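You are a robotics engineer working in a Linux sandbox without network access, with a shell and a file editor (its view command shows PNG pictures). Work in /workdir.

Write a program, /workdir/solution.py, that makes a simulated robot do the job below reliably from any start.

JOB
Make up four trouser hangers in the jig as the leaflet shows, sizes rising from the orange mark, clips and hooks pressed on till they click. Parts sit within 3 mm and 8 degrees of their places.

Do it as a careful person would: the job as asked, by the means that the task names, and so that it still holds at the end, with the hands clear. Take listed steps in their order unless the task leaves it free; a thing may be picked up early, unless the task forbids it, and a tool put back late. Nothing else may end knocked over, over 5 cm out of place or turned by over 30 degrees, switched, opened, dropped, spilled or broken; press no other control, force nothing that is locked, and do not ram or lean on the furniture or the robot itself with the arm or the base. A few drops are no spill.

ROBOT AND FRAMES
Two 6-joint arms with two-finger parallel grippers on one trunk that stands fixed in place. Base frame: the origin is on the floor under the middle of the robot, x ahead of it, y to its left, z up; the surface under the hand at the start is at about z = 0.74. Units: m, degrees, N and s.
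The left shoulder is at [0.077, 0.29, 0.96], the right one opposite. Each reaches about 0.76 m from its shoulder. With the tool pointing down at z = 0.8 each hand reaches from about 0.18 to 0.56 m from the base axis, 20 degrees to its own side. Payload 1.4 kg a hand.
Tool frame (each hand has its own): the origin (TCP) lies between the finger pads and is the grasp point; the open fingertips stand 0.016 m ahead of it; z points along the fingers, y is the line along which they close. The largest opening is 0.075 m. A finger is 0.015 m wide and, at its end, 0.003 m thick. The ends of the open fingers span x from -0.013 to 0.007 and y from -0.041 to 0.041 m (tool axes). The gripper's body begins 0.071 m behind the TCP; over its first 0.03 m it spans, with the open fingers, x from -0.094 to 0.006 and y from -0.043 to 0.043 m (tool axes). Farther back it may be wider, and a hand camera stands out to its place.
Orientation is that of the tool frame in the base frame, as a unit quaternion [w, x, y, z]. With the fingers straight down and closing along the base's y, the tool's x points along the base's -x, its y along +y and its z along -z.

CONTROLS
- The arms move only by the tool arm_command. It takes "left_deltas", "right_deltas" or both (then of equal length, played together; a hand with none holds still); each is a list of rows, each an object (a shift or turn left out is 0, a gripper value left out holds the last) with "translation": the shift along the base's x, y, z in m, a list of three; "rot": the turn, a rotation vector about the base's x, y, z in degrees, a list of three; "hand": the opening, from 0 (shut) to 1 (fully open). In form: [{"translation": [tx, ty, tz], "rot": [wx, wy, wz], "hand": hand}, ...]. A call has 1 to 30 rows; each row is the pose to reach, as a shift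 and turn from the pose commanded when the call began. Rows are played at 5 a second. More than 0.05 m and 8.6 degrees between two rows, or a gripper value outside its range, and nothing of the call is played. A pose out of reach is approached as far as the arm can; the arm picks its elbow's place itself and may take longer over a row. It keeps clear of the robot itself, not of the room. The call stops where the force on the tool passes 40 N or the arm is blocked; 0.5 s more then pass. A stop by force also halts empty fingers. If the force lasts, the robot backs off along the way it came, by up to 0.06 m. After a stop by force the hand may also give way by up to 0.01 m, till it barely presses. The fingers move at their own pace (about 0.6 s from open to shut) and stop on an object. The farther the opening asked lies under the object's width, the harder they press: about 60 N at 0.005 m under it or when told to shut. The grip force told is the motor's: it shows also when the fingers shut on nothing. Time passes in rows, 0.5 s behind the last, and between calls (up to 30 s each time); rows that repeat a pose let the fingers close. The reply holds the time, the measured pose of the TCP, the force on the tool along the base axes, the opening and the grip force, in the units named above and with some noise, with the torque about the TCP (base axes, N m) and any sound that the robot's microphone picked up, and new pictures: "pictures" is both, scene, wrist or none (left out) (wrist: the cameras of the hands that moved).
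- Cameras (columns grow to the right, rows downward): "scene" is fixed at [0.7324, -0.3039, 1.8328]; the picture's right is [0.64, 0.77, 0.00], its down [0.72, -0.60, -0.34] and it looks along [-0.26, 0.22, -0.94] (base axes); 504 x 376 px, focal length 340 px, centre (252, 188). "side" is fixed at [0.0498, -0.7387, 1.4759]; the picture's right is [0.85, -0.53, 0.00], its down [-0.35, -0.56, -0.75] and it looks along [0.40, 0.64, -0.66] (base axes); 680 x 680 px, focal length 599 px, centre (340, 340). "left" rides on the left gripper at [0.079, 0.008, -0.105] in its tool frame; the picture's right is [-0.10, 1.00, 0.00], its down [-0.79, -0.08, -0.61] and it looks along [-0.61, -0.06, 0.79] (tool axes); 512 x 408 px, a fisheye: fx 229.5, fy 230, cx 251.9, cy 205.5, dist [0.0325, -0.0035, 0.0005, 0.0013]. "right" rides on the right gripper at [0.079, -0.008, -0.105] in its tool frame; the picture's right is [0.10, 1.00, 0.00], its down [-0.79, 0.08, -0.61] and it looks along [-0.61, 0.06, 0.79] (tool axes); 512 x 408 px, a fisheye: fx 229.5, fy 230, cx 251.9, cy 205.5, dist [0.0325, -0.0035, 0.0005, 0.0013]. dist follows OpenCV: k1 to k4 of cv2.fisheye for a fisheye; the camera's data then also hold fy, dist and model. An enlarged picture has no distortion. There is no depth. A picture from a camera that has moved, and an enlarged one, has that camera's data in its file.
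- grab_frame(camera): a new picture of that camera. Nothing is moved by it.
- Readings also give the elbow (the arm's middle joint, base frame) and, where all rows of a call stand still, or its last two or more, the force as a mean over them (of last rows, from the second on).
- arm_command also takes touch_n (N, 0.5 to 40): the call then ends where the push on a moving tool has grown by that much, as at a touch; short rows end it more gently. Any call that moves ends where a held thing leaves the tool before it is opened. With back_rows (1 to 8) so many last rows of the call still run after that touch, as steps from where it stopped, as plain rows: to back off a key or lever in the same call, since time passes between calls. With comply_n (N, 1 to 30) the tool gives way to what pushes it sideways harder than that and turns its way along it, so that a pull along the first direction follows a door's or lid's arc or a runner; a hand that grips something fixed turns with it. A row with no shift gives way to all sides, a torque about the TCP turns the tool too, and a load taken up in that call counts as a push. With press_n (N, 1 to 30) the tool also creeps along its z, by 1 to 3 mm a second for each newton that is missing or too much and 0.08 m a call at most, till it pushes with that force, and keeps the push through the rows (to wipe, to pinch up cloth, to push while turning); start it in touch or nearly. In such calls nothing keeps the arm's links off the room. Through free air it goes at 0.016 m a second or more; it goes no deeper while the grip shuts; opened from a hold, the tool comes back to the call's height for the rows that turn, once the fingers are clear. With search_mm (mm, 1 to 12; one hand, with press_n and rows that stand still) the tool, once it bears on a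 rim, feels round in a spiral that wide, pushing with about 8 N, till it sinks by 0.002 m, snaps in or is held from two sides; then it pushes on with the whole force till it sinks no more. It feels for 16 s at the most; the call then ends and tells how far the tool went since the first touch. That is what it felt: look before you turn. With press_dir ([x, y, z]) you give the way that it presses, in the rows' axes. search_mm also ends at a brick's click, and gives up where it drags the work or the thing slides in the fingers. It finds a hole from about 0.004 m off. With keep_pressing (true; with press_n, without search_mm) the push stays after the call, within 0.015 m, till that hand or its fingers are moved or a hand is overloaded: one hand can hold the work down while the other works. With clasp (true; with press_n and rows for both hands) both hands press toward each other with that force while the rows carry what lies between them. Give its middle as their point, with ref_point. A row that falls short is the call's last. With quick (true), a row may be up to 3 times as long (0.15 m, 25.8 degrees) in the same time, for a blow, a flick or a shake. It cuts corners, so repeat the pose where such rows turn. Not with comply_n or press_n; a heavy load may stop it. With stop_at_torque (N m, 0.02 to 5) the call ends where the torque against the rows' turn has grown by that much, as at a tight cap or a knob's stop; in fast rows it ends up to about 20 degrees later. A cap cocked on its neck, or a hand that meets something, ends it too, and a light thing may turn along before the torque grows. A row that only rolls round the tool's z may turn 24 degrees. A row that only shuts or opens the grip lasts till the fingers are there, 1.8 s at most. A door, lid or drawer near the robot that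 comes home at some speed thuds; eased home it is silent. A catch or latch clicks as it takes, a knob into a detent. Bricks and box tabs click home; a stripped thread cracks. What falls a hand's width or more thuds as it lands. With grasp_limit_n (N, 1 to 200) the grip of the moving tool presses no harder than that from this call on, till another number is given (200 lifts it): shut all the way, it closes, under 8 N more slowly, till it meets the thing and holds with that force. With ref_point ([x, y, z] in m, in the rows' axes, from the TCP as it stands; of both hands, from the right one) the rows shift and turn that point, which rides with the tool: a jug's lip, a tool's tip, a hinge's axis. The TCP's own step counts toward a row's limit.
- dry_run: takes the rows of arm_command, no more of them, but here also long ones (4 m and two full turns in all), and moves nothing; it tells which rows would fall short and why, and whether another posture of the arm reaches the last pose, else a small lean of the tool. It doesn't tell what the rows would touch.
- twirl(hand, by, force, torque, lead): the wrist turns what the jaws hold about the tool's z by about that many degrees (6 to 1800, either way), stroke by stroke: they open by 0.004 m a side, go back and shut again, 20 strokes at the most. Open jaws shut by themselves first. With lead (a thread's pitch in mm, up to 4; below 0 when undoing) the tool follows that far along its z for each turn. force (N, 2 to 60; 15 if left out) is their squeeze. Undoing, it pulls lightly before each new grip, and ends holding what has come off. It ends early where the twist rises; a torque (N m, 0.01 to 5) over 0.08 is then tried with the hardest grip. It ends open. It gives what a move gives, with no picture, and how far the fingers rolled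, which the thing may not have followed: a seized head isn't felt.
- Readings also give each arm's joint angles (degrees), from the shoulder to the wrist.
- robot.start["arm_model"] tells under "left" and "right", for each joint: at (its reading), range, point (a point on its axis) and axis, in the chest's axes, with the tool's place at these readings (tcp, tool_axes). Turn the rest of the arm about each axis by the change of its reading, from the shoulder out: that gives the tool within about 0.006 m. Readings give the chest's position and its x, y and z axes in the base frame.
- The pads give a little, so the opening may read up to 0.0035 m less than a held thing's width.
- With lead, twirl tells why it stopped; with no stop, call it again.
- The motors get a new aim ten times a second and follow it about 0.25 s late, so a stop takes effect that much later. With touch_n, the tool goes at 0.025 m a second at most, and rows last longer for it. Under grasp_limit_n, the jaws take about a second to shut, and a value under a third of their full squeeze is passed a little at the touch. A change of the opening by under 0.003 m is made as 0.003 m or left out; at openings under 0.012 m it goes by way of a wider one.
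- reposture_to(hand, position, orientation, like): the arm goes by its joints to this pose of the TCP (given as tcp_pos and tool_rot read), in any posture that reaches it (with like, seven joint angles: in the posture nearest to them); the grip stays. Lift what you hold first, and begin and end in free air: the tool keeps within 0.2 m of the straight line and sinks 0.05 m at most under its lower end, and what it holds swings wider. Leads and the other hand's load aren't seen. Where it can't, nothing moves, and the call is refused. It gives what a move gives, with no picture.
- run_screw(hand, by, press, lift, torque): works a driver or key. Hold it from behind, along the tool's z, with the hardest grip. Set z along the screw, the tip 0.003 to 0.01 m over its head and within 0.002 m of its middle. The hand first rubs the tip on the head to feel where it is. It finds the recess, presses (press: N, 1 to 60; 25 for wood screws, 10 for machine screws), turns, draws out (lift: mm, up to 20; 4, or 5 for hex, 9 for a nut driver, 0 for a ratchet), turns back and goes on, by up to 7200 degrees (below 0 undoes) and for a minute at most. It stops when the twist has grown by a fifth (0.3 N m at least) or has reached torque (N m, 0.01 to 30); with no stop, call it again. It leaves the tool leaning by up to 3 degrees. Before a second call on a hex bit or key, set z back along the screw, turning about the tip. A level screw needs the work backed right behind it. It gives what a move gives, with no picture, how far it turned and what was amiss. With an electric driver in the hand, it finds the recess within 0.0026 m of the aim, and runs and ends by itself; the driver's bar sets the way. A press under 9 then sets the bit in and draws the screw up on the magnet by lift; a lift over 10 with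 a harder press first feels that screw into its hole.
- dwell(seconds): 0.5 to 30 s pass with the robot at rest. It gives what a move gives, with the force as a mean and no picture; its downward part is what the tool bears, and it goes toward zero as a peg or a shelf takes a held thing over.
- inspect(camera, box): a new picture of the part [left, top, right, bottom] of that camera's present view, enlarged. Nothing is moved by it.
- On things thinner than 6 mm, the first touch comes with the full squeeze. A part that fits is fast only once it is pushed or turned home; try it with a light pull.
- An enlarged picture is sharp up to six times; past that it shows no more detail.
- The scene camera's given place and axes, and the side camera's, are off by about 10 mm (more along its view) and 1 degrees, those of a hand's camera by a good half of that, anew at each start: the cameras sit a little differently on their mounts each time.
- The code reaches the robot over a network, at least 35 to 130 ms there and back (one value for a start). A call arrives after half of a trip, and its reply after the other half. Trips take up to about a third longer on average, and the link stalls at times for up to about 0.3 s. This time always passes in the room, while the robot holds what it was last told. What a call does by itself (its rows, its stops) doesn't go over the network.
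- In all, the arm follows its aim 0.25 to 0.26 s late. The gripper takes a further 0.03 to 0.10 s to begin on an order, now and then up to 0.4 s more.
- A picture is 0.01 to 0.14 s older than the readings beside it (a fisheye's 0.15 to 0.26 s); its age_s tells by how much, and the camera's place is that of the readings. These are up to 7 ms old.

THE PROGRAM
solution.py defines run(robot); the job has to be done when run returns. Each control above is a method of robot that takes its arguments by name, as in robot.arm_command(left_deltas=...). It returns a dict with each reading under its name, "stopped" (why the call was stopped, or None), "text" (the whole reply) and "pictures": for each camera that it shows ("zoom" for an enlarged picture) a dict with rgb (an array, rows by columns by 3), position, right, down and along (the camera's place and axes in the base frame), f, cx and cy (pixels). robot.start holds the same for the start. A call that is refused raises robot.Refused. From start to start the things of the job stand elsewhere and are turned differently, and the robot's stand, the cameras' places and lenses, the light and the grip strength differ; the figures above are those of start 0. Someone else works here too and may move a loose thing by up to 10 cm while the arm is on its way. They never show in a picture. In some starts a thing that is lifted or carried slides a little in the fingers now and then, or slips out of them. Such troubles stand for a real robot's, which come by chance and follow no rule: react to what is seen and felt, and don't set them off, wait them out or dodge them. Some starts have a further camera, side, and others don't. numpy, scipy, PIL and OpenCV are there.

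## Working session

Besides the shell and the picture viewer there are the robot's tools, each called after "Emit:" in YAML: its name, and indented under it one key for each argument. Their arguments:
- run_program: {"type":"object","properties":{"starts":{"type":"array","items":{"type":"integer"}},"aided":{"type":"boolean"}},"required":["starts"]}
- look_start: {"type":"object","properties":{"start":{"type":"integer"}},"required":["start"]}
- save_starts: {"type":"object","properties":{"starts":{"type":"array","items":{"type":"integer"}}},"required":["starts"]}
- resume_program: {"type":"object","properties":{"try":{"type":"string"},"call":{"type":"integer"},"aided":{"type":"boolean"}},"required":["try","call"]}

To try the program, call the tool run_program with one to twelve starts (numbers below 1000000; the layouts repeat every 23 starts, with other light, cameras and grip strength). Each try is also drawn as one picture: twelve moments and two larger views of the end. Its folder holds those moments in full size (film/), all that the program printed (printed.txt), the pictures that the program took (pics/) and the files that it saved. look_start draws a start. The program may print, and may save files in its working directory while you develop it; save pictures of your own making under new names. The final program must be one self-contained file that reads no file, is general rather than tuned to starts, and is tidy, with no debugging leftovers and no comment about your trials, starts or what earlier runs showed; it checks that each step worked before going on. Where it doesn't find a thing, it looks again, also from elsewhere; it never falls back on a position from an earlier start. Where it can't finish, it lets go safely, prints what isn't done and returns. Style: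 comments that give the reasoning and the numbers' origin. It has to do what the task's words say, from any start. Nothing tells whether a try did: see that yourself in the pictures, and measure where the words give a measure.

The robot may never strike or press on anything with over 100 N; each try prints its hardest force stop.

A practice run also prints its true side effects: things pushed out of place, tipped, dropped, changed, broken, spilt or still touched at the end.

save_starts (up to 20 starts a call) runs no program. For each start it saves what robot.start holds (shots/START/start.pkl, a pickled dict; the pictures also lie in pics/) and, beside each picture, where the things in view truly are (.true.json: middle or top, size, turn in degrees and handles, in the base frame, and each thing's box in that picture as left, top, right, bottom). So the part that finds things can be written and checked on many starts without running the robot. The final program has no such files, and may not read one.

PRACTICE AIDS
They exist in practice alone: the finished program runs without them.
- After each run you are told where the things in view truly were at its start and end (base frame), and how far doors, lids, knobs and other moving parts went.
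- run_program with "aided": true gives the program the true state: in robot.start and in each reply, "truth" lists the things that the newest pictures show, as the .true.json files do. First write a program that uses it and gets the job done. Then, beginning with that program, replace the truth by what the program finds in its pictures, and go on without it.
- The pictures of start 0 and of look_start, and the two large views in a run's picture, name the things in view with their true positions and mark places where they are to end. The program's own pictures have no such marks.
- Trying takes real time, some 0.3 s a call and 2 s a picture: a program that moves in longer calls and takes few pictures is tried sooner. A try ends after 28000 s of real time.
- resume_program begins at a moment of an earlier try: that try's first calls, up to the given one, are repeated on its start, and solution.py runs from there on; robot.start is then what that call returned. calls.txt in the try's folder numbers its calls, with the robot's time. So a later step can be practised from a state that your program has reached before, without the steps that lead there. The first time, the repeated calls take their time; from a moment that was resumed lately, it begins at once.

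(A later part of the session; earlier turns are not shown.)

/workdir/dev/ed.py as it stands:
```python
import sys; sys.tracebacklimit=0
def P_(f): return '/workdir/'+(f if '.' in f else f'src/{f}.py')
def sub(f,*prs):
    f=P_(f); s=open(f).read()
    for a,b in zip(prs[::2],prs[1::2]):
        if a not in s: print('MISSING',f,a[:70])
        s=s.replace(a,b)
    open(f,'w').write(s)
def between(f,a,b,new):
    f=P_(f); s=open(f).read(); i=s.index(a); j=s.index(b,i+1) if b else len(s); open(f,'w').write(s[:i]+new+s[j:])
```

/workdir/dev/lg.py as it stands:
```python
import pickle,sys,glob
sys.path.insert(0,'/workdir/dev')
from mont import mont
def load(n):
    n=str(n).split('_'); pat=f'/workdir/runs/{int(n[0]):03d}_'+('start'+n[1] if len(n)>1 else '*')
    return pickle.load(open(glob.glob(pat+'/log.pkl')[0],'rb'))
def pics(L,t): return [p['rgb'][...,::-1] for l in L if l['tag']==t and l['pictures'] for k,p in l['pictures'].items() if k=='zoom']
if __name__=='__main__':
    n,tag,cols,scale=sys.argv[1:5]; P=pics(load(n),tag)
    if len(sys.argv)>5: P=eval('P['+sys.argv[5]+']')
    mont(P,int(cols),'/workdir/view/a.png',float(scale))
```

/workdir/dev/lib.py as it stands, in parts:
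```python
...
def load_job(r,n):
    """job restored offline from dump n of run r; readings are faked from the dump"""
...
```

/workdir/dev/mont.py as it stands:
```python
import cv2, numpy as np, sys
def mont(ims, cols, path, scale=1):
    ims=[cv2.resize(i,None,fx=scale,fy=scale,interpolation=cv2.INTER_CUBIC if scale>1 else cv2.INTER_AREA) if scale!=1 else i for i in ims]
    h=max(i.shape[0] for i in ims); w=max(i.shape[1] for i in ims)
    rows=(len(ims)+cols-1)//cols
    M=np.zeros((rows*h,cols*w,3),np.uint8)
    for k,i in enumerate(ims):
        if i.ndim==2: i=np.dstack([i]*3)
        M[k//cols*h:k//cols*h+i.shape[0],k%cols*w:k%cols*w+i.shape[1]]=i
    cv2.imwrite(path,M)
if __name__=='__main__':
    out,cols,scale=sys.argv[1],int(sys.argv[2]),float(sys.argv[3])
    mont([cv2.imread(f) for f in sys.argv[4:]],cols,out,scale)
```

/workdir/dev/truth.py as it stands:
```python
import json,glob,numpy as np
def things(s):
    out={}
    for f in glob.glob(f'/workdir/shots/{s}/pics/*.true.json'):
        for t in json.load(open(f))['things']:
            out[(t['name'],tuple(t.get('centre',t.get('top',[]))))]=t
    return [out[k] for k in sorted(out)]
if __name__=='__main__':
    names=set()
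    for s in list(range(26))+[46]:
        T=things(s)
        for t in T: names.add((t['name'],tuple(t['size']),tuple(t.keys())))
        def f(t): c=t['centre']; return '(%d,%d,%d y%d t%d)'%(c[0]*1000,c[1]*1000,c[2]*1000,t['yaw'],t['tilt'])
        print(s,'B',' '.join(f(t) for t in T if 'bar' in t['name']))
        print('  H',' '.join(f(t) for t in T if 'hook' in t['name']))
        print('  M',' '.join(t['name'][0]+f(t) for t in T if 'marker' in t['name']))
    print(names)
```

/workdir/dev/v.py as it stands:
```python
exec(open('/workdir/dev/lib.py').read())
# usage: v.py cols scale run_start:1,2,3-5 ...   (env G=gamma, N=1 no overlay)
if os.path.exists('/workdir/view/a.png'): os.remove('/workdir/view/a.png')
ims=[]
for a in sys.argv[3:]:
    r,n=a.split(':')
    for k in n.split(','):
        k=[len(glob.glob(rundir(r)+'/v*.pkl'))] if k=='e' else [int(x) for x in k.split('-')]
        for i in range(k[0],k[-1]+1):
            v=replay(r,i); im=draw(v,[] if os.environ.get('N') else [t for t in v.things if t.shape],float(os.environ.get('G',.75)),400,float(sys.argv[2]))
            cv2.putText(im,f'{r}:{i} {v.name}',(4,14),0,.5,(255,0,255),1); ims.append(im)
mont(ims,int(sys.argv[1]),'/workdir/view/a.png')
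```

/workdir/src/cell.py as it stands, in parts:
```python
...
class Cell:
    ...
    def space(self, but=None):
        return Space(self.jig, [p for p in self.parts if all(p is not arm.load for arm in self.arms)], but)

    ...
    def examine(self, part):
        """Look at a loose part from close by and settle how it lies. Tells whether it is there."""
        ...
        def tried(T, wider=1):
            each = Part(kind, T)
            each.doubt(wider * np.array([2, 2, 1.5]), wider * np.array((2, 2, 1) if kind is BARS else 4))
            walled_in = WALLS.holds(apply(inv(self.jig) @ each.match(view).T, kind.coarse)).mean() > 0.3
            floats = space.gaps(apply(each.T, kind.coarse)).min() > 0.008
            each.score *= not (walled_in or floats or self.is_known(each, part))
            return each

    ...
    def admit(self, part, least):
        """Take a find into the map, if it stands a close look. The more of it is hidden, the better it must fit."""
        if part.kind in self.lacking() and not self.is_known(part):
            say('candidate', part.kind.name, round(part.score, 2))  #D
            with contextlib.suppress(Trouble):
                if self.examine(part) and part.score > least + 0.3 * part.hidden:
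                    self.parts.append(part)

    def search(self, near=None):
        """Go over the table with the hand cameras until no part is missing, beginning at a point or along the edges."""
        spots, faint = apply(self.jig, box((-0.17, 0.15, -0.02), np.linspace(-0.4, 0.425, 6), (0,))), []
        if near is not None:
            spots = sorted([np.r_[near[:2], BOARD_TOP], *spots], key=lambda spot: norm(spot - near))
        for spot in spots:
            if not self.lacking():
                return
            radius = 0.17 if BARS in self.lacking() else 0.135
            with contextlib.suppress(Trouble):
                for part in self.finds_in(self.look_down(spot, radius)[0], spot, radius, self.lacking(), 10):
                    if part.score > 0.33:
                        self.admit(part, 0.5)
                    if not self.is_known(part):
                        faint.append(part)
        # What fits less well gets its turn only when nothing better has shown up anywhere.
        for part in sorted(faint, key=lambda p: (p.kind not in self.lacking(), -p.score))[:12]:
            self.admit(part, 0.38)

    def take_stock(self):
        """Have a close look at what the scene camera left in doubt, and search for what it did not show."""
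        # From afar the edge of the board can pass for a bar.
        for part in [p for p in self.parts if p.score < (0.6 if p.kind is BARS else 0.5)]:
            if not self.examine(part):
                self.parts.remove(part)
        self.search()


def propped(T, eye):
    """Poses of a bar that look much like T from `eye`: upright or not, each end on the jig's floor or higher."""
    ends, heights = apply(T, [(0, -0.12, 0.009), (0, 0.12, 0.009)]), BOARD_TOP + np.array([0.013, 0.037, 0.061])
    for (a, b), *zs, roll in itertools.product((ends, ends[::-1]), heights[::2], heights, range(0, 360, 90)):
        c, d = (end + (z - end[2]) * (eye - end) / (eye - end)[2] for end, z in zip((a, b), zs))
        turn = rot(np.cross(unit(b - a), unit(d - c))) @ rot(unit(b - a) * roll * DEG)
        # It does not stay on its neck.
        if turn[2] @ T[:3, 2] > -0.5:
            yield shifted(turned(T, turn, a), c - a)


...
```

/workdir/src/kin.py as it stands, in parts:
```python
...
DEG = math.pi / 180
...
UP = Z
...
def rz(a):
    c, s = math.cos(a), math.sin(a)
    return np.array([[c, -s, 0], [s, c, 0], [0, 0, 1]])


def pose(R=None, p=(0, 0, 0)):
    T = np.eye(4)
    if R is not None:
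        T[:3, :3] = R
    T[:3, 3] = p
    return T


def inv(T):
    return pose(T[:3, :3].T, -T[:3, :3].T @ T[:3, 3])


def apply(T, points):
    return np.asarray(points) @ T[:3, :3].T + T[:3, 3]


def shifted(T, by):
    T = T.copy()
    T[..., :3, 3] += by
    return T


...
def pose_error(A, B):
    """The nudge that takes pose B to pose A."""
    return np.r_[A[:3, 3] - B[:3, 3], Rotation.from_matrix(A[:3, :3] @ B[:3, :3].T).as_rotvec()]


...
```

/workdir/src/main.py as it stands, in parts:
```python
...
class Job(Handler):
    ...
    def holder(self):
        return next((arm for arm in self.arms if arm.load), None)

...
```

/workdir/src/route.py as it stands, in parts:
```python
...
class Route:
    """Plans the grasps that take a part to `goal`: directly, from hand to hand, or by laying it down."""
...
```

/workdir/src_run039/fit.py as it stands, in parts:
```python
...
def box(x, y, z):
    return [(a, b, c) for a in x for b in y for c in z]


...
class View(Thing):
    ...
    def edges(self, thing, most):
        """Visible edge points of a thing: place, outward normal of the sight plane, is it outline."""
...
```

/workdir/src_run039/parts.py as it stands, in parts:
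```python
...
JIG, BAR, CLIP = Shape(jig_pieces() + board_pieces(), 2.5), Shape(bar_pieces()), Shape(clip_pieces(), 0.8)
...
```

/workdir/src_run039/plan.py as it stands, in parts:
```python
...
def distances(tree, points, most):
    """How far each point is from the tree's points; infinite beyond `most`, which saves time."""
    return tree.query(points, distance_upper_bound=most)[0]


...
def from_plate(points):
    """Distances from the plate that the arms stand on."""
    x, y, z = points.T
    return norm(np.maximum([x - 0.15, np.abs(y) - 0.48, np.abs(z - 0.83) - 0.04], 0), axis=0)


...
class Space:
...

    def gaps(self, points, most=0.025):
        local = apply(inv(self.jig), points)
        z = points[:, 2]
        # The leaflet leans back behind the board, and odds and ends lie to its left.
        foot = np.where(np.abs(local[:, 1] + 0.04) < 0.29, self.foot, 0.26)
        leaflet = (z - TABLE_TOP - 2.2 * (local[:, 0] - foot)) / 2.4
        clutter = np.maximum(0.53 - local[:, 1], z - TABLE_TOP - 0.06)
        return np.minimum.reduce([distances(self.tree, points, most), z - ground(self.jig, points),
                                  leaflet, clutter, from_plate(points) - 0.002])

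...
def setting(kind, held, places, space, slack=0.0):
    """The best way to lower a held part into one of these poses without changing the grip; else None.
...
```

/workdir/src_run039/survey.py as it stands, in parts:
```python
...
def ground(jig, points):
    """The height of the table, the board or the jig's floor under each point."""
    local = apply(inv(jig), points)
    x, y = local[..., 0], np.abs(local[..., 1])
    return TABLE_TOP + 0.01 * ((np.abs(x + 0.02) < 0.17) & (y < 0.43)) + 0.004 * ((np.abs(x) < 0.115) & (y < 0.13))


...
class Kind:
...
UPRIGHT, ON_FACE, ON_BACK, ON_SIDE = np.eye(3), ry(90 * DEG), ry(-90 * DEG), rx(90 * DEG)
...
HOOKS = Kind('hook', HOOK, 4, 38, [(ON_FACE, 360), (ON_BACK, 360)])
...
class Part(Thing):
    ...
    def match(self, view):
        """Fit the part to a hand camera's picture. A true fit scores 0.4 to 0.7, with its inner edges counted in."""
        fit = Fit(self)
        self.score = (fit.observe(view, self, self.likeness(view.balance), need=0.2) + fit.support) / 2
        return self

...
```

```bash
cd /workdir/dev && cat > x275.py <<'E'
from lib import *
import re
R={'real':[], 'false':[]}
for d in sorted(glob.glob('/workdir/runs/03[4-9]_start*')+glob.glob('/workdir/runs/045_start*')):
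    s=int(d.split('start')[-1]); L=s%23; txt=open(d+'/out.txt').read()
    ds=sorted(glob.glob(d+'/d0*.pkl'))
    if ds: jig=pickle.load(open(ds[0],'rb'))['jig']
    else:
        m=re.search(r'READY \w+ \d+ \[([-\d. ]+)\] ([-\d.]+)',txt); jig=pose(rz(float(m[2])*DEG),np.array(m[1].split(),float)/1000)
    tb=[apply(inv(jig),np.array(t['centre']))*1000 for t in things(L) if 'bar' in t['name']]
    lay=False; seen=[]
    for l in txt.split('\n'):
        if '=== left clip' in l: break
        if 'step lay' in l or 'left the' in l or 'let go anyhow' in l: lay=True
        m=re.search(r'examine bar \[([\d ]+)\] \[.*?\] at \[([-\d. ]+)\] \[([-\d. ]+)\] ([-\d.]+)',l)
        if m and not lay:
            sc=max(map(int,m[1].split())); at=np.array(m[2].split(),float)
            if abs(at[1])<30 and abs(at[0])<110: continue
            dist=min(norm((at-t)[:2]) for t in tb)
            R['real' if dist<25 else 'false'].append((sc,d[-12:],L,at.round().astype(int).tolist(),float(m[4]),len(tb)))
print(len(R['real']),np.percentile([r[0] for r in R['real']],[0,2,5,10,25,50]))
for r in sorted(R['real'])[:22]: print('real',r)
for r in sorted(R['false'],reverse=True)[:32]: print('false',r)
E
python3 x275.py | cut -c1-200
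```

```text
Traceback (most recent call last):
  File "/workdir/dev/x275.py", line 9, in <module>
    m=re.search(r'READY \w+ \d+ \[([-\d. ]+)\] ([-\d.]+)',txt); jig=pose(rz(float(m[2])*DEG),np.array(m[1].split(),float)/1000)
                                                                                  ~^^^
TypeError: 'NoneType' object is not subscriptable
```

```bash
cd /workdir/dev && sed -i "s|^    else:\$|    elif 'READY' not in txt: continue\n    else:|" x275.py && python3 x275.py | cut -c1-200
```

```text
229 [ 5.   47.16 57.   61.   67.   74.  ]
real (5, '039_start272', 19, [-205, 278, 25], 22.9, 4)
real (29, '039_start272', 19, [-210, 271, 33], 7.0, 4)
real (38, '039_start272', 19, [-202, 276, 40], 14.4, 4)
real (41, '039_start272', 19, [-207, 275, 27], 12.7, 4)
real (41, '039_start272', 19, [-205, 279, 24], 8.7, 4)
real (52, '037_start196', 12, [154, 173, 28], 5.1, 4)
real (52, '039_start272', 19, [-203, 271, 0], 0.3, 4)
real (54, '035_start179', 18, [-229, 253, 0], 1.6, 4)
real (55, '037_start196', 12, [153, 172, 25], 3.0, 4)
real (56, '037_start188', 4, [-222, 220, 13], 5.5, 4)
real (56, '039_start254', 1, [184, 228, 4], -0.7, 4)
real (57, '037_start186', 2, [182, 230, 1], 0.3, 4)
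real (57, '037_start196', 12, [178, 173, 9], 0.9, 4)
real (58, '038_start231', 1, [183, 225, 3], 2.8, 4)
real (59, '035_start179', 18, [-229, 252, 9], 9.2, 4)
real (59, '037_start197', 13, [-222, 99, 11], 10.6, 4)
real (60, '034_start142', 4, [-222, 221, 1], -0.5, 4)
real (60, '037_start186', 2, [176, 236, 10], 8.8, 4)
real (60, '037_start186', 2, [178, 235, 1], 0.7, 4)
real (60, '037_start186', 2, [182, 233, 1], -1.2, 4)
real (61, '034_start139', 1, [183, 228, 1], 0.0, 4)
real (61, '035_start176', 15, [-223, 232, 14], 10.0, 4)
false (86, '039_start272', 19, [9, 292, 10], -0.6, 4)
false (81, '039_start272', 19, [9, 290, 10], -1.3, 4)
false (75, '039_start272', 19, [-150, 293, 10], -0.2, 4)
false (74, '039_start272', 19, [-151, 290, 10], -0.1, 4)
false (67, '039_start272', 19, [-229, 370, 0], 2.3, 4)
false (64, '039_start272', 19, [-226, 370, 2], 0.2, 4)
false (64, '039_start272', 19, [-231, 371, 0], 1.9, 4)
false (64, '034_start139', 1, [-173, 65, 11], 0.9, 4)
false (62, '039_start272', 19, [-226, 367, 1], 1.6, 4)
false (62, '039_start272', 19, [-228, 370, 1], 2.2, 4)
false (61, '039_start272', 19, [-225, 370, 2], -0.4, 4)
false (61, '039_start272', 19, [-228, 367, 1], 2.6, 4)
false (60, '039_start272', 19, [-226, 367, 1], 1.2, 4)
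false (58, '039_start272', 19, [-205, 292, 0], -0.3, 4)
false (55, '039_start272', 19, [-205, 292, 0], -0.4, 4)
false (53, '045_start254', 1, [-239, -44, 0], -0.4, 4)
false (51, '045_start272', 19, [-243, -18, 59], 58.9, 4)
false (51, '045_start254', 1, [-220, -88, 0], 0.4, 4)
false (51, '039_start272', 19, [-230, 121, 0], -1.4, 4)
false (50, '039_start272', 19, [-237, 122, 0], -1.3, 4)
false (48, '039_start272', 19, [-230, 121, 0], -1.3, 4)
false (47, '045_start272', 19, [-246, -216, 60], 60.3, 4)
false (44, '039_start272', 19, [-229, 121, 0], -1.2, 4)
false (43, '039_start272', 19, [-244, 252, 41], 13.9, 4)
false (39, '045_start272', 19, [223, -82, 9], 5.7, 4)
false (36, '039_start272', 19, [-199, 308, 13], 6.8, 4)
false (35, '045_start272', 19, [-92, -435, 37], 13.7, 4)
false (35, '039_start272', 19, [-245, 241, 43], 27.4, 4)
false (33, '039_start272', 19, [-248, 291, 15], 14.9, 4)
false (32, '039_start272', 19, [-240, 81, 6], 5.3, 4)
false (27, '039_start272', 19, [-234, 155, 16], 13.9, 4)
false (21, '039_start272', 19, [157, -32, 27], 14.5, 4)
```

```bash
cd /workdir && grep -n "class Kind" -A42 src/survey.py && grep -n "^BARS\|^CLIPS\|^HOOKS\|^MARKERS\|^KINDS" -A2 src/survey.py
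```

```text
166:class Kind:
167-    def __init__(self, name, shape, count, centre, rests):
168-        self.name, self.shape, self.count, self.rests = name, shape, count, rests
169-        self.centre, self.stands = np.array([0, 0, centre / 1000]), []
170-
171-
172-UPRIGHT, ON_FACE, ON_BACK, ON_SIDE = np.eye(3), ry(90 * DEG), ry(-90 * DEG), rx(90 * DEG)
173-BARS = Kind('bar', BAR, 4, 11, [(UPRIGHT, 180), (ON_FACE, 360)])
174-CLIPS = Kind('clip', CLIP, 8, 29, [(ON_FACE, 360), (ON_SIDE, 360)])
175-MARKERS = [Kind(f'{colour} marker', MARKER, 1, 8, [(UPRIGHT, 1), (ON_FACE, 180), (ry(35 * DEG), 360)])
176-           for colour in ('yellow', 'green', 'blue', 'red')]
177-HOOKS = Kind('hook', HOOK, 4, 38, [(ON_FACE, 360), (ON_BACK, 360)])
178-KINDS = [BARS, CLIPS, *MARKERS, HOOKS]
179-# Clips and hooks may also stand in their holders on the board.
180-CLIPS.stands = [pose(None, (x / 1000, y / 1000, 0)) for x, y in PEGS]
181-HOOKS.stands = [pose(rz(yaw * DEG), (x / 1000, y / 1000, 0.002)) for x, y in SOCKETS for yaw in range(0, 360, 30)]
182-
183-
184-def table_balance(top, jig):
185-    """Channel gains that make the table just beside the board grey."""
186-    local = apply(inv(jig), top.ground[::4, ::4])
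187-    outside = np.maximum(np.abs(local[..., 0] + 0.02) - 0.17, np.abs(local[..., 1]) - 0.43)
188-    colours = top.rgb[::4, ::4][(outside > 0.01) & (outside < 0.035) & top.covered[::4, ::4]] + 1
189-    return np.median(colours[:, 1:2] / colours, axis=0)
190-
191-
192-def skin(pieces, spacing):
193-    """Points all over the faces of convex pieces, about so far apart."""
194-    points = []
195-    for corners in pieces:
196-        for triangle in corners[ConvexHull(corners).simplices]:
197-            sides = norm(np.roll(triangle, 1, 0) - np.roll(triangle, 2, 0), axis=1)
198-            a, b, c = np.roll(triangle, -np.argmax(sides), 0)
199-            u, v = np.meshgrid(*(np.linspace(0, 1, int(norm(p - a) / spacing * 1.3) + 2) for p in (b, c)))
200-            points.append(a + np.c_[u.ravel(), v.ravel()][(u + v).ravel() < 1.0001] @ [b - a, c - a])
201-    points = np.vstack([*pieces, *points])
202-    return points[np.unique(np.rint(points / spacing) @ [1, 1e4, 1e8], return_index=True)[1]]
203-
204-
205-for each in KINDS:
206-    each.skin = skin(each.shape.pieces, 0.0015)
207-    each.coarse = skin(each.shape.pieces, 0.004)
208-
173:BARS = Kind('bar', BAR, 4, 11, [(UPRIGHT, 180), (ON_FACE, 360)])
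174:CLIPS = Kind('clip', CLIP, 8, 29, [(ON_FACE, 360), (ON_SIDE, 360)])
175:MARKERS = [Kind(f'{colour} marker', MARKER, 1, 8, [(UPRIGHT, 1), (ON_FACE, 180), (ry(35 * DEG), 360)])
176-           for colour in ('yellow', 'green', 'blue', 'red')]
177:HOOKS = Kind('hook', HOOK, 4, 38, [(ON_FACE, 360), (ON_BACK, 360)])
178:KINDS = [BARS, CLIPS, *MARKERS, HOOKS]
179-# Clips and hooks may also stand in their holders on the board.
180:CLIPS.stands = [pose(None, (x / 1000, y / 1000, 0)) for x, y in PEGS]
181:HOOKS.stands = [pose(rz(yaw * DEG), (x / 1000, y / 1000, 0.002)) for x, y in SOCKETS for yaw in range(0, 360, 30)]
182-
183-
```

```bash
cd /workdir && python3 - <<'E'
exec(open('/workdir/dev/ed.py').read())
sub('survey','''class Kind:
    def __init__(self, name, shape, count, centre, rests):
        self.name, self.shape, self.count, self.rests = name, shape, count, rests
''','''class Kind:
    """A sort of part: the height of its middle (mm), how it can rest, and from which fit on a find is `sure`."""

    def __init__(self, name, shape, count, centre, rests, sure=0.5):
        self.name, self.shape, self.count, self.rests, self.sure = name, shape, count, rests, sure
''','''BARS = Kind('bar', BAR, 4, 11, [(UPRIGHT, 180), (ON_FACE, 360)])''','''# Any long straight edge, of the table or the board, makes up half the outline of a bar.
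BARS = Kind('bar', BAR, 4, 11, [(UPRIGHT, 180), (ON_FACE, 360)], sure=0.59)''')
sub('plan','''    def gaps(self, points, most=0.025):
''','''    def support(self, points, most=0.025):
        """How far points are from anything that a part could rest on."""
        return np.minimum(distances(self.tree, points, most), points[:, 2] - ground(self.jig, points))

    def gaps(self, points, most=0.025):
''','''        return np.minimum.reduce([distances(self.tree, points, most), z - ground(self.jig, points),
                                  leaflet, clutter, from_plate(points) - 0.002])''','''        return np.minimum.reduce([self.support(points, most), leaflet, clutter, from_plate(points) - 0.002])''')
sub('cell','floats = space.gaps(apply(each.T, kind.coarse)).min() > 0.008','floats = space.support(apply(each.T, kind.coarse)).min() > 0.008',
'''    def search(self, near=None):
        """Go over the table with the hand cameras until no part is missing, beginning at a point or along the edges."""
        spots, faint = apply(self.jig, box((-0.17, 0.15, -0.02), np.linspace(-0.4, 0.425, 6), (0,))), []
''','''    def search(self, near=None, faint=()):
        """Go over the table with the hand cameras until no part is missing, beginning at a point or along the edges."""
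        spots, faint = apply(self.jig, box((-0.17, 0.15, -0.02), np.linspace(-0.4, 0.425, 6), (0,))), list(faint)
''','self.admit(part, 0.5)','self.admit(part, part.kind.sure)')
between('cell','        # From afar the edge of the board can pass for a bar.','def propped(','''        doubtful = [p for p in self.parts if p.score < p.kind.sure]
        for part in doubtful:
            if not self.examine(part) or part.score < part.kind.sure:
                self.parts.remove(part)
        self.search(faint=[p for p in doubtful if p not in self.parts and p.score > 0.38])


''')
E
grep -n "def take_stock" -A12 src/cell.py; grep -h " examine \(hook\|clip\|[a-z]* marker\)" runs/03[579]_start*/out.txt | python3 -c "
import sys,re,numpy as np
d={}
for l in sys.stdin:
    m=re.search(r'examine (?:\w+ )?(hook|clip|marker) \[([\d ]+)\]',l); d.setdefault(m[1],[]).append(max(map(int,m[2].split())))
for k,v in d.items(): v=np.array(v); print(k,len(v),np.histogram(v,[0,30,38,42,46,50,55,60,100])[0])
"
```

```text
381:    def take_stock(self):
382-        """Have a close look at what the scene camera left in doubt, and search for what it did not show."""
383-        doubtful = [p for p in self.parts if p.score < p.kind.sure]
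384-        for part in doubtful:
385-            if not self.examine(part) or part.score < part.kind.sure:
386-                self.parts.remove(part)
387-        self.search(faint=[p for p in doubtful if p not in self.parts and p.score > 0.38])
388-
389-
390-def propped(T, eye):
391-    """Poses of a bar that look much like T from `eye`: upright or not, each end on the jig's floor or higher."""
392-    ends, heights = apply(T, [(0, -0.12, 0.009), (0, 0.12, 0.009)]), BOARD_TOP + np.array([0.013, 0.037, 0.061])
393-    for (a, b), *zs, roll in itertools.product((ends, ends[::-1]), heights[::2], heights, range(0, 360, 90)):
hook 293 [  6   8   6   4  11  25  46 187]
clip 348 [ 21   2   5   9  10  29  90 182]
marker 197 [  6   0   0   0   0   0   4 187]
```

```bash
cd /workdir && python3 dev/v.py 3 0.75 39_254:38,40,42,161,163,166 && echo ok
```

```text
ok
```

View /workdir/view/a.png

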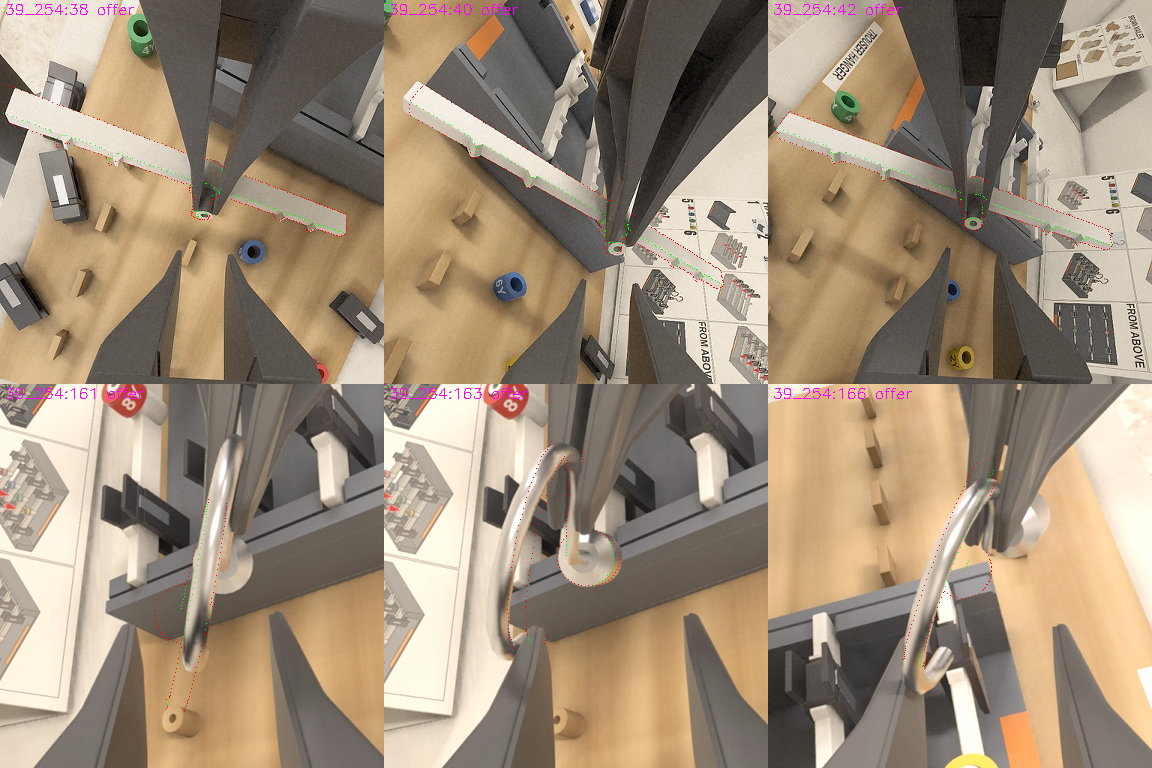

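```bash
cd /workdir/dev && cat > x276.py <<'E'
import re,glob,numpy as np,collections
rows=[]
for d in sorted(glob.glob('/workdir/runs/03[4-9]_start*')):
    L=open(d+'/out.txt').read().split('\n'); hold=''
    for i,l in enumerate(L):
        m=re.search(r'step pass [\d.]+ (\w hold\[.*?\] w\d+)',l)
        if m: hold=m[1]
        m=re.search(r'p(\d+) offer (\w+) \[(\d+) (\d+)\] \[(.*?)\] \[(.*?)\]',l)
        if m:
            near,far=int(m[3]),int(m[4]); sc=far if far>max(near+5,42) else near
            nxt=' | '.join(L[i+1:i+4])
            out='unseen' if 'not seen in the other' in L[i+1] else 'miss' if re.search('did not close|did not get|not what it',' '.join(L[i+1:i+3])) else 'lost' if re.search('left the|made out',nxt) else 'ok'
            rows.append((m[2],sc,sc==far and far!=near,np.linalg.norm(np.array(m[5].split(),float)),np.linalg.norm(np.array(m[6].split(),float)),out,d[-12:],m[1],hold))
for k in('bar','clip','hook'):
    print(k)
    for lo,hi in((0,36),(36,42),(42,46),(46,50),(50,55),(55,60),(60,100)):
        print('  ',lo,hi,dict(collections.Counter(r[5]+('W' if r[2] else '') for r in rows if r[0]==k and lo<=r[1]<hi)))
for r in rows:
    if r[5] in('miss','lost'): print(r[0],r[1],'W'*r[2],round(r[3]),round(r[4]),*r[5:])
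E
python3 x276.py
```

```text
bar
   0 36 {'unseen': 6}
   36 42 {'ok': 1}
   42 46 {'ok': 1, 'missW': 2}
   46 50 {'missW': 1, 'ok': 3}
   50 55 {'ok': 1}
   55 60 {'ok': 4}
   60 100 {'ok': 13, 'okW': 1}
clip
   0 36 {'unseen': 3}
   36 42 {'ok': 2}
   42 46 {'okW': 1, 'ok': 5}
   46 50 {'ok': 21}
   50 55 {'ok': 123, 'miss': 3}
   55 60 {'ok': 122, 'miss': 5, 'okW': 1}
   60 100 {'ok': 112, 'okW': 1}
hook
   0 36 {'unseen': 13}
   36 42 {'ok': 4, 'unseen': 1}
   42 46 {'miss': 1, 'ok': 4, 'missW': 2}
   46 50 {'ok': 2, 'okW': 1, 'missW': 2}
   50 55 {'okW': 4, 'ok': 16}
   55 60 {'ok': 54, 'okW': 1}
   60 100 {'ok': 168, 'lost': 1, 'okW': 5, 'missW': 2}
clip 55  3 1 miss 034_start147 121 L hold[0 0 45] w22
clip 55  3 1 miss 034_start147 123 L hold[0 0 45] w22
clip 50  3 1 miss 034_start147 125 L hold[0 0 45] w22
clip 53  2 0 miss 034_start147 127 L hold[0 0 45] w22
hook 44  9 3 miss 034_start151 176 R hold[0 0 27] w15
hook 72  3 1 lost 035_start178 156 R hold[0 0 27] w15
clip 57  3 1 miss 035_start179 56 L hold[0 0 45] w22
clip 57  5 1 miss 035_start179 58 L hold[0 0 45] w22
clip 58  4 1 miss 035_start179 60 L hold[0 0 45] w22
clip 54  5 1 miss 035_start179 62 L hold[0 0 45] w22
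hook 72 W 7 10 miss 038_start231 71 R hold[0 0 73] w44
bar 46 W 19 8 miss 039_start254 38 R hold[0 0 32] w12
bar 44 W 14 11 miss 039_start254 40 R hold[0 0 32] w12
bar 45 W 11 12 miss 039_start254 42 R hold[0 0 32] w12
hook 43 W 8 8 miss 039_start254 161 L hold[0 0 27] w15
hook 47 W 13 7 miss 039_start254 163 L hold[0 0 27] w15
hook 43 W 8 11 miss 039_start254 166 L hold[0 0 27] w15
hook 71 W 12 2 miss 039_start254 243 R hold[0 -20 75] w4
hook 49 W 18 4 miss 039_start266 210 L hold[0 0 27] w15
```

```bash
cd /workdir && grep -n -A3 -B3 -E "p(56|58|60|62) offer" runs/035_start179/out.txt | cut -c1-150 | head -50; echo; grep -B3 -A12 -E "force passed|stopped" runs/039_start273/out.txt | cut -c1-170 | head -60
```

```text
130-c241 p55 closed 0.0214 0.022 [-0.6 -0.9 0.9 -0.8 0.3 0.2] [-1.5 0.4 7.1]
131-c243 p55 held clip [51 52] [-0.3 0.5 -1.6] [-0.7 -0.4 0.1]
132-c243 p56 step pass 3.5 L hold[0 0 45] w22
133:c246 p56 offer clip [57 57] [0.5 -3.4 0.3] [-0.4 0.1 -0.5]
134-c251 p57 closed 0.0262 0.022 [0.7 0.2 -0.4 0.1 -0.2 0.1] [0.4 -0.3 -1.1]
135-c251 p57 TROUBLE the fingers did not close on the part as planned close_on<hand_over<advance<fill_seats
136-c252 p57 held clip [42 42] [-0.1 -0 0] [-0.1 -0 -0.1]
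137-c254 p58 step pass 3.5 L hold[0 0 45] w22
138:c258 p58 offer clip [57 56] [0.1 -4.5 0] [-0.3 0.2 -0.6]
139-c263 p59 closed 0.0262 0.022 [0.7 0.7 0.3 0.4 0.3 0.3] [0.0 0.0 0.5]
140-c263 p59 TROUBLE the fingers did not close on the part as planned close_on<hand_over<advance<fill_seats
141-c264 p59 held clip [42 44] [0 -0.1 0] [-0 -0 -0]
142-c266 p60 step pass 4.6 L hold[0 0 45] w22
143:c270 p60 offer clip [58 58] [-0.9 -4.1 -0.8] [-0.5 0.7 -0.1]
144-c273 p61 closed 0.0262 0.022 [-0.5 0.3 -0.1 -0.8 -0.2 0.1] [-0.7 -0.4 -0.6]
145-c273 p61 TROUBLE the fingers did not close on the part as planned close_on<hand_over<advance<fill_seats
146-c274 p61 held clip [53 53] [-0.1 -0.1 -0] [-0.1 -0.2 0]
147-c276 p62 step pass 4.3 L hold[0 0 45] w22
148:c280 p62 offer clip [54 55] [-0.2 -4.4 1] [-0.5 0.3 -0.9]
149-c285 p63 closed 0.0262 0.022 [1.6 1 -0 0.1 0.1 0.1] [-1.7 -0.5 1.4]
150-c285 p63 TROUBLE the fingers did not close on the part as planned close_on<hand_over<advance<fill_seats
151-c286 p63 held clip [45 45] [-0 0.4 -0.2] [0.1 0.5 0.5]

c102 p27 examine bar [66 66] [-0.3 3.5 1] at [-93.3 294 11.2] [-0 -0 1] -0.1
c102 p28 route fit 1.6 L hold[0 0 32] w12 y-29 l35 t1
c104 p28 pre bar [72 72] [-0.8 -1.2 0.2] [-0 0.2 -0]
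c108 p29 ! ['stopped in (left hand): the force on the tool passed its limit at 51 N
c108 p29 closed 0.0102 0.012 [-4.5 -0.4 -1.1 -0.5 1.4 0.3] [-2.0 1.0 5.3]
c110 p29 held bar [66 66] [3.9 -1.6 2.5] [0.8 -0.4 -0.7]
c110 p30 step fit 0.6 L hold[0 0 32] w12 y-29 l33 t0
c112 p30 jig left 0.63 [0.3 0.1 -0.6 -0.1 0 0.1] 0
c113 p31 held bar [62 63] [0.2 -0.1 -0.1] [0.1 -0 -0.1]
c120 p32 hop [0 0 0] [0.5 0.6 -0.2] -1.4 [-0.4 0.4 8.2]
c127 p32 hop [-0.5 0.2 1.2] [-0.7 0.1 1.4] -3.0 [-1.2 0.9 2.7]
c134 p32 hop [-0.4 -0.6 -1.3] [0.2 -1.1 -1.5] -0.2 [-0.3 -1.2 7.9]
c141 p32 hop [-0.2 -1.6 0.4] [0.2 -1.5 0.5] -1.0 [-1.6 0.6 6.8]
c150 p32 hop [-1.5 0.1 -0.7] [-1.9 0.1 -0.8] -1.1 [-0.7 -1.4 5.9]
c156 p32 hop [-0.4 2.4 0.7] [0.5 1.9 0.8] -3.0 [0.7 -1.9 3.4]
c157 p32 TROUBLE a bar does not go in thread<fit<advance<fill_seats
--
c225 p50 closed 0.0211 0.022 [1.7 -1.5 0.5 -0.2 -0.5 0.2] [-1.7 0.7 4.4]
c227 p50 held clip [56 56] [-0 0.1 -1] [-0 -0.3 -0.2]
c227 p51 step pass 6.4 L hold[0 0 45] w22
c228 p51 ! ['stopped in (right hand): the held thing left the tool
c228 p51 TROUBLE the right arm was stopped (stopped in row 7 (right hand): the held thing left the tool; the commanded pose is now the measured one) follow<travel<hand_ov
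c233 p51 candidate clip 0.5
c235 p51 examine clip [18 54 26 41] [-0.4 -0.5 2.6] at [2.8 -384.7 11.4] [-0 1 -0] 0.2
c238 p52 examine clip [68 66 41 40] [0.3 -1 -0.1] at [21.6 -170.7 8.9] [-1 0 0] 0.4
c238 p53 route pass 10.2 R hold[0 0 24] w22 y46 l25 t0
c240 p53 pre clip [57 57] [0.2 0.7 -0.6] [-0.1 -0.1 -0]
c243 p54 closed 0.0211 0.022 [0.7 0.3 0.8 0 -0.2 0] [-1.3 -0.2 2.4]
c245 p54 held clip [47 48] [1.7 1.9 -1] [-0.2 -0.2 0.7]
c245 p55 step pass 7.7 L hold[0 0 45] w22
c248 p55 offer clip [54 54] [-0.8 -1.8 -0.1] [1 0.1 1.1]
c253 p56 closed 0.0215 0.022 [0.5 -0.3 0.4 0.2 -0 0.2] [0.7 0.0 0.5]
c256 p56 held clip [62 62] [0.5 0.3 -0.3] [-0.3 0.1 -1.6]
c256 p57 step fit 1.6 L hold[0 0 45] w22 y0 l38 t0
```

```bash
cd /workdir && grep -A400 "=== hook 4" runs/039_start273/out.txt | grep -E "===|step fit|held|TROUBLE|down|press|snap|seated|way|hop" | cut -c1-150 | head -90; cat runs/039_start273/printed.txt
```

```text
c789 p162 === hook 4
c798 p164 held hook [56 56] [-0.5 -0.4 0.9] [0.7 -0.6 1.4]
c809 p166 held hook [75 76] [-0.8 0.7 0.5] [-0.2 -1.2 0.7]
c809 p167 step fit 2.4 R hold[0 0 73] w44 y-1 l45 t0
c812 p168 held hook [68 68] [0.2 0 -0.1] [0.1 -0.2 0.1]
c823 p174 way [2.6 0.2 -1]
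c831 p178 way [3 -0.8 -0.6]
c840 p182 way [3.1 -1.5 -0.5]
c842 p182 hop [0 0 0] [-1 -0.1 -0] -9.4 [1.2 -0.7 0.8]
c843 p182 down [0.1 -0 2.5 -0.1 -0.1 -0] [-0.7 -0.8 0.0]
c844 p182 press 4 [-2.8 0.3 -3.2] [-2.7 -2.3 1.3]
c845 p182 press 8 [-4 0.4 -3.3] [3.3 2.1 6.9]
c846 p182 press 12 [-5.3 -0.5 -5.6] [0.2 1.2 7.7]
c847 p182 ! ['heard: snap']
c847 p182 press 16 [-7.2 -1.3 -7.8] [1.4 2.2 11.7]
c850 p182 === hook 3
c859 p184 held hook [62 50] [-0.4 -1.3 2] [-10.3 1.6 3.9]
c868 p186 held hook [68 69] [-0.2 0.8 -0.2] [0.4 0.2 0.9]
c868 p187 step fit 1.2 R hold[0 0 27] w15 y149 l-30 t0
c872 p188 held hook [69 69] [0 0.1 -0.1] [-0.6 -0.1 -0.1]
c879 p190 hop [0 0 0] [-0.3 0.1 0] -8.2 [0.5 0.0 0.5]
c880 p190 down [-0.1 -0.2 2.5 -0.2 0 0] [-0.9 -0.3 0.3]
c881 p190 press 4 [-1.1 0.6 -2.5] [0.4 0.2 3.6]
c882 p190 press 8 [-1.9 1.4 -3.7] [-1.2 -1.2 4.0]
c883 p190 press 12 [-2.4 1.9 -4.6] [0.8 -0.1 11.3]
c884 p190 press 16 [-3.5 1.6 -5.7] [0.8 0.6 12.1]
c885 p190 press 20 [-4.5 1.5 -6.9] [0.3 -0.6 15.3]
c886 p190 ! ['heard: snap']
c886 p190 press 24 [-5.1 0.8 -8.8] [0.1 0.0 18.5]
c889 p190 === hook 2
c900 p192 held hook [65 38] [-1.4 -0.3 1.2] [-1.8 0.1 -2]
c910 p194 held hook [63 69] [1.1 0.7 -0] [2 1.4 6.1]
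c921 p196 held hook [59 59] [-1 0.1 0.5] [1.3 -1.4 -2.8]
c921 p197 step fit 1.3 L hold[0 0 27] w15 y77 l-28 t0
c925 p198 held hook [63 60] [0.3 0.1 -0] [-0.7 0.3 0.8]
c934 p204 way [-0.7 -1.6 3.8]
c942 p208 way [-0.3 -0.9 4.5]
c944 p208 hop [0 0 0] [-0.1 -0.8 -0.1] -1.9 [2.1 0.9 7.0]
c946 p208 held hook [64 58] [0.1 0.2 0] [-1 0 0.6]
c955 p213 way [0.7 -1.8 4.4]
c957 p213 hop [-0.1 0.9 0] [-1.1 1.6 -0.1] -2.1 [1.7 1.9 5.9]
c959 p213 held hook [65 53] [0.1 -0.1 0] [0.2 -0 -0.2]
c964 p218 way [1.4 -1.5 4.2]
c966 p218 hop [0.5 0.6 0] [0.1 0.2 0.1] -6.3 [1.8 -0.3 0.7]
c967 p218 down [1.1 0.4 2.3 -0.1 -0.1 0.2] [-0.3 -0.1 0.4]
c968 p218 press 4 [-0 1.1 -2.6] [-2.0 0.4 3.2]
c969 p218 press 8 [0.1 1.6 -4.1] [1.7 -0.8 6.4]
c970 p218 press 12 [-0.1 1.9 -5.3] [0.6 -0.4 10.1]
c971 p218 press 16 [-0.4 2.7 -6.5] [-1.9 0.2 10.8]
c972 p218 ! ['heard: snap']
c972 p218 press 20 [-0.5 3 -8] [0.7 -2.4 15.5]
c975 p218 === hook 1
c985 p220 held hook [30 27] [2.6 0.5 -0.7] [-1.1 0.5 1.4]
c990 p222 TROUBLE a hook could not be made out in the fingers check_grip<pick<take_up<advance<fill_seats
c1006 p225 held hook [62 62] [0.2 -0.1 2.2] [3.4 5.1 -0.3]
c1016 p227 held hook [63 68] [0.1 2.1 -0.3] [2.9 2.8 9.6]
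c1026 p229 held hook [69 69] [-1 0.4 0.7] [-1 -0 -0]
c1026 p230 step fit 4.2 L hold[0 0 27] w15 y-90 l54 t0
c1030 p231 held hook [72 72] [0.1 -0 0] [0 0.4 -0.2]
c1036 p237 way [-0.3 -1.2 -0.7]
c1043 p241 way [-0.3 -1.8 -0.6]
c1045 p241 hop [0 0 0] [0.4 0.3 0.3] -5.8 [-0.6 0.1 0.7]
c1046 p241 down [0.3 0.9 1.2 0.2 -0 -0.1] [-2.0 -0.1 0.4]
c1047 p241 press 4 [0.2 0.9 -1.5] [0.1 0.5 4.4]
c1048 p241 press 8 [-0.9 0.1 -2.6] [0.2 0.2 8.9]
c1049 p241 press 12 [-0.3 1.9 -3.7] [0.5 -0.2 10.5]
c1050 p241 ! ['heard: snap']
c1050 p241 press 16 [-1.7 2.9 -5.8] [0.3 -0.2 12.0]
Four hangers are made up.
```

```bash
cd /workdir/dev && cat > x277.py <<'E'
from lib import *
import re
for d in sorted(glob.glob('/workdir/runs/039_start*')+glob.glob('/workdir/runs/037_start*')):
    r=d.split('/')[-1].replace('_start','_').lstrip('0'); o=[]
    last={}
    for l in open(d+'/out.txt'):
        m=re.match(r'c(\d+) p\d+ === (hook \d)',l)
        if m: cur=m[2]
        m=re.match(r'c(\d+) p\d+ step fit [\d.]+ \w hold\[0 0 (27|73)\]',l)
        if m: last[cur]=int(m[1])
    for h,n in last.items():
        try: job,seat=load_job(r,n)
        except Exception as e: continue
        arm=job.holder(); rt=Route.__new__(Route); goal=shifted(seat.T,HOOKS.entry.drop*UP)
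        g=setting(HOOKS,arm.held,goal@HOOKS.twins,job.space(arm.load),0.0015)
        o.append('%s %s'%(h[-1],None if g is None else np.round(pose_error(g.T@inv(g.grip),goal)[3:]/DEG,1)))
    print(r,'; '.join(o))
E
python3 x277.py 2>&1 | cut -c1-200; grep " pin . hook" /workdir/runs/039_start273/out.txt | cut -c1-100
```

```text
37_184 4 [ 0. -0.  0.]; 3 [-0.  0.  0.]; 2 [ 0.  0. -0.]; 1 [-0. -0. -0.]
37_185 4 [ 0. -0.  0.]; 3 [-0. -0.  0.]; 2 [-0.  0. -0.]; 1 [-0.  0.  0.]
37_186 4 [ 0.  0. -0.]; 3 [-0. -0. -0.]; 2 [-0.  0. -0.]; 1 [-0. -0. -0.]
37_188 4 [-0. -0.  0.]; 3 [-0. -0. -0.]; 2 [ 0. -0.  0.]; 1 [-0. -0. -0.]
37_190 4 [ 0. -0. -0.]; 3 [ 0.  0. -0.]; 2 [ 0. -0.  0.]; 1 [-0.  0.  0.]
37_193 4 [ 0. -0. -0.]; 3 [-0.  0.  0.]; 2 [-0.  0.  0.]
37_194 4 [ 0. -0. -0.]; 3 [-0. -0.  0.]; 2 [-0. -0. -0.]
37_195 4 [ 0.  0. -0.]; 3 [-0. -0. -0.]; 2 [ 0.  0. -0.]; 1 [-0.  0. -0.]
37_196 4 [ 0. -0. -0.]; 3 [ 0. -0. -0.]; 2 [-0. -0. -0.]; 1 [ 0.  0. -0.]
37_197 4 [-0.  0.  0.]; 3 [-0.  0. -0.]; 2 [ 0. -0.  0.]; 1 [ 0.  0. -0.]
37_198 4 [-0. -0. -0.]; 3 [-0. -0. -0.]; 2 [-0. -0.  0.]; 1 [ 0. -0. -0.]
37_204 4 [-0.  0.  0.]; 3 [-0.  0. -0.]; 2 [ 0. -0.  0.]; 1 [-0.  0.  0.]
39_253 4 [-0.  0. -0.]; 3 [ 0. -0. -0.]; 2 [ 0. -0. -0.]; 1 [ 0.  0. -0.]
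39_254 4 [ 0.  0. -0.]; 3 [ 0. -0. -0.]; 2 [-0. -0. -0.]; 1 [-0.  0. -0.]
39_255 4 [ 0.  0. -0.]; 3 [-0.  0.  0.]; 2 [ 0. -0.  0.]; 1 [ 0. -0.  0.]
39_258 4 [-0. -0.  0.]; 3 [-0. -0.  0.]; 2 [ 0. -0. -0.]; 1 [ 0. -0. -0.]
39_262 
39_263 4 [ 0.  0. -0.]; 3 [-0. -0. -0.]; 2 [-0. -0. -0.]; 1 [ 0. -0. -0.]
39_266 4 [ 0. -0. -0.]; 3 [-0.   0.  -2.2]; 2 [-0. -0.  0.]; 1 [-0. -0. -0.]
39_269 4 [-0. -0. -0.]; 3 [-0.  0.  0.]; 2 [ 0. -0. -0.]; 1 [ 0.  0. -0.]
39_272 4 [-0. -0.  0.]; 3 [ 0. -0.  0.]; 2 [ 0. -0. -0.]; 1 [-0.  0. -0.]
39_273 4 [-0. -0.  0.]; 3 [0. 0. 0.]; 2 [ 0.  0. -0.]; 1 [ 0.  0. -0.]
39_274 4 [-0.  -0.  -2.3]; 3 [ 0.  0. -0.]; 2 [-0. -0.  0.]; 1 [-0. -0.  0.]
39_275 4 [0. 0. 0.]; 3 [-0. -0.  0.]; 2 [-0. -0.  0.]; 1 [-0. -0. -0.]
c822 p171 pin l hook 70 [-2.1 -1.3 -0.1] [0.4 0.2 0.1]
c823 p173 pin r hook 72 [-0.4 0.1 0.3] [0.2 -0.2 -0]
c830 p175 pin l hook 70 [-2.4 -0.6 -0.7] [0.3 0.3 0.1]
c831 p177 pin r hook 70 [-0.1 0.1 0.2] [0.1 -0.5 0]
c839 p179 pin l hook 71 [-2.6 -0.3 -0.8] [0.2 0.4 0.2]
c840 p181 pin r hook 68 [-0.1 0.2 0.3] [0.2 -0.6 -0]
c933 p201 pin l hook 65 [0.5 0 1.4] [-0.3 -0.3 -0.3]
c934 p203 pin r hook 68 [-1.3 2.1 -3.5] [-1.7 -0.4 0.1]
c941 p205 pin l hook 68 [0.5 -0.4 3.7] [-0.2 -0.4 -0.3]
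c942 p207 pin r hook 67 [-1.6 1.4 -4.3] [-1.8 -0.3 0]
c954 p210 pin l hook 64 [0 0.3 0.5] [0 -0 -0.1]
c955 p212 pin r hook 69 [-2.1 1.7 -4.5] [-1 0.4 0]
c963 p215 pin l hook 65 [-0 0.2 0] [-0.1 0.1 -0.3]
c964 p217 pin r hook 68 [-2.3 1.5 -4.5] [-1 0.2 -0]
c1035 p234 pin l hook 74 [-0.1 0.5 0] [0.1 -0.1 -0]
c1036 p236 pin r hook 62 [0.5 2.1 0.2] [-0.3 0.7 0.1]
c1042 p238 pin l hook 74 [-0.1 0.6 -0.1] [0.3 -0 -0]
c1043 p240 pin r hook 61 [0.4 2.6 0.2] [-0.4 0.2 0.1]
```

```bash
cd /workdir && ls runs/039_start273/film | tail -5; python3 dev/v.py 2 1.0 39_273:e,188,189,215 && echo ok
```

```text
07_838s.png
08_1037s.png
09_1212s.png
10_1498s.png
11_1831s.png
ok
```

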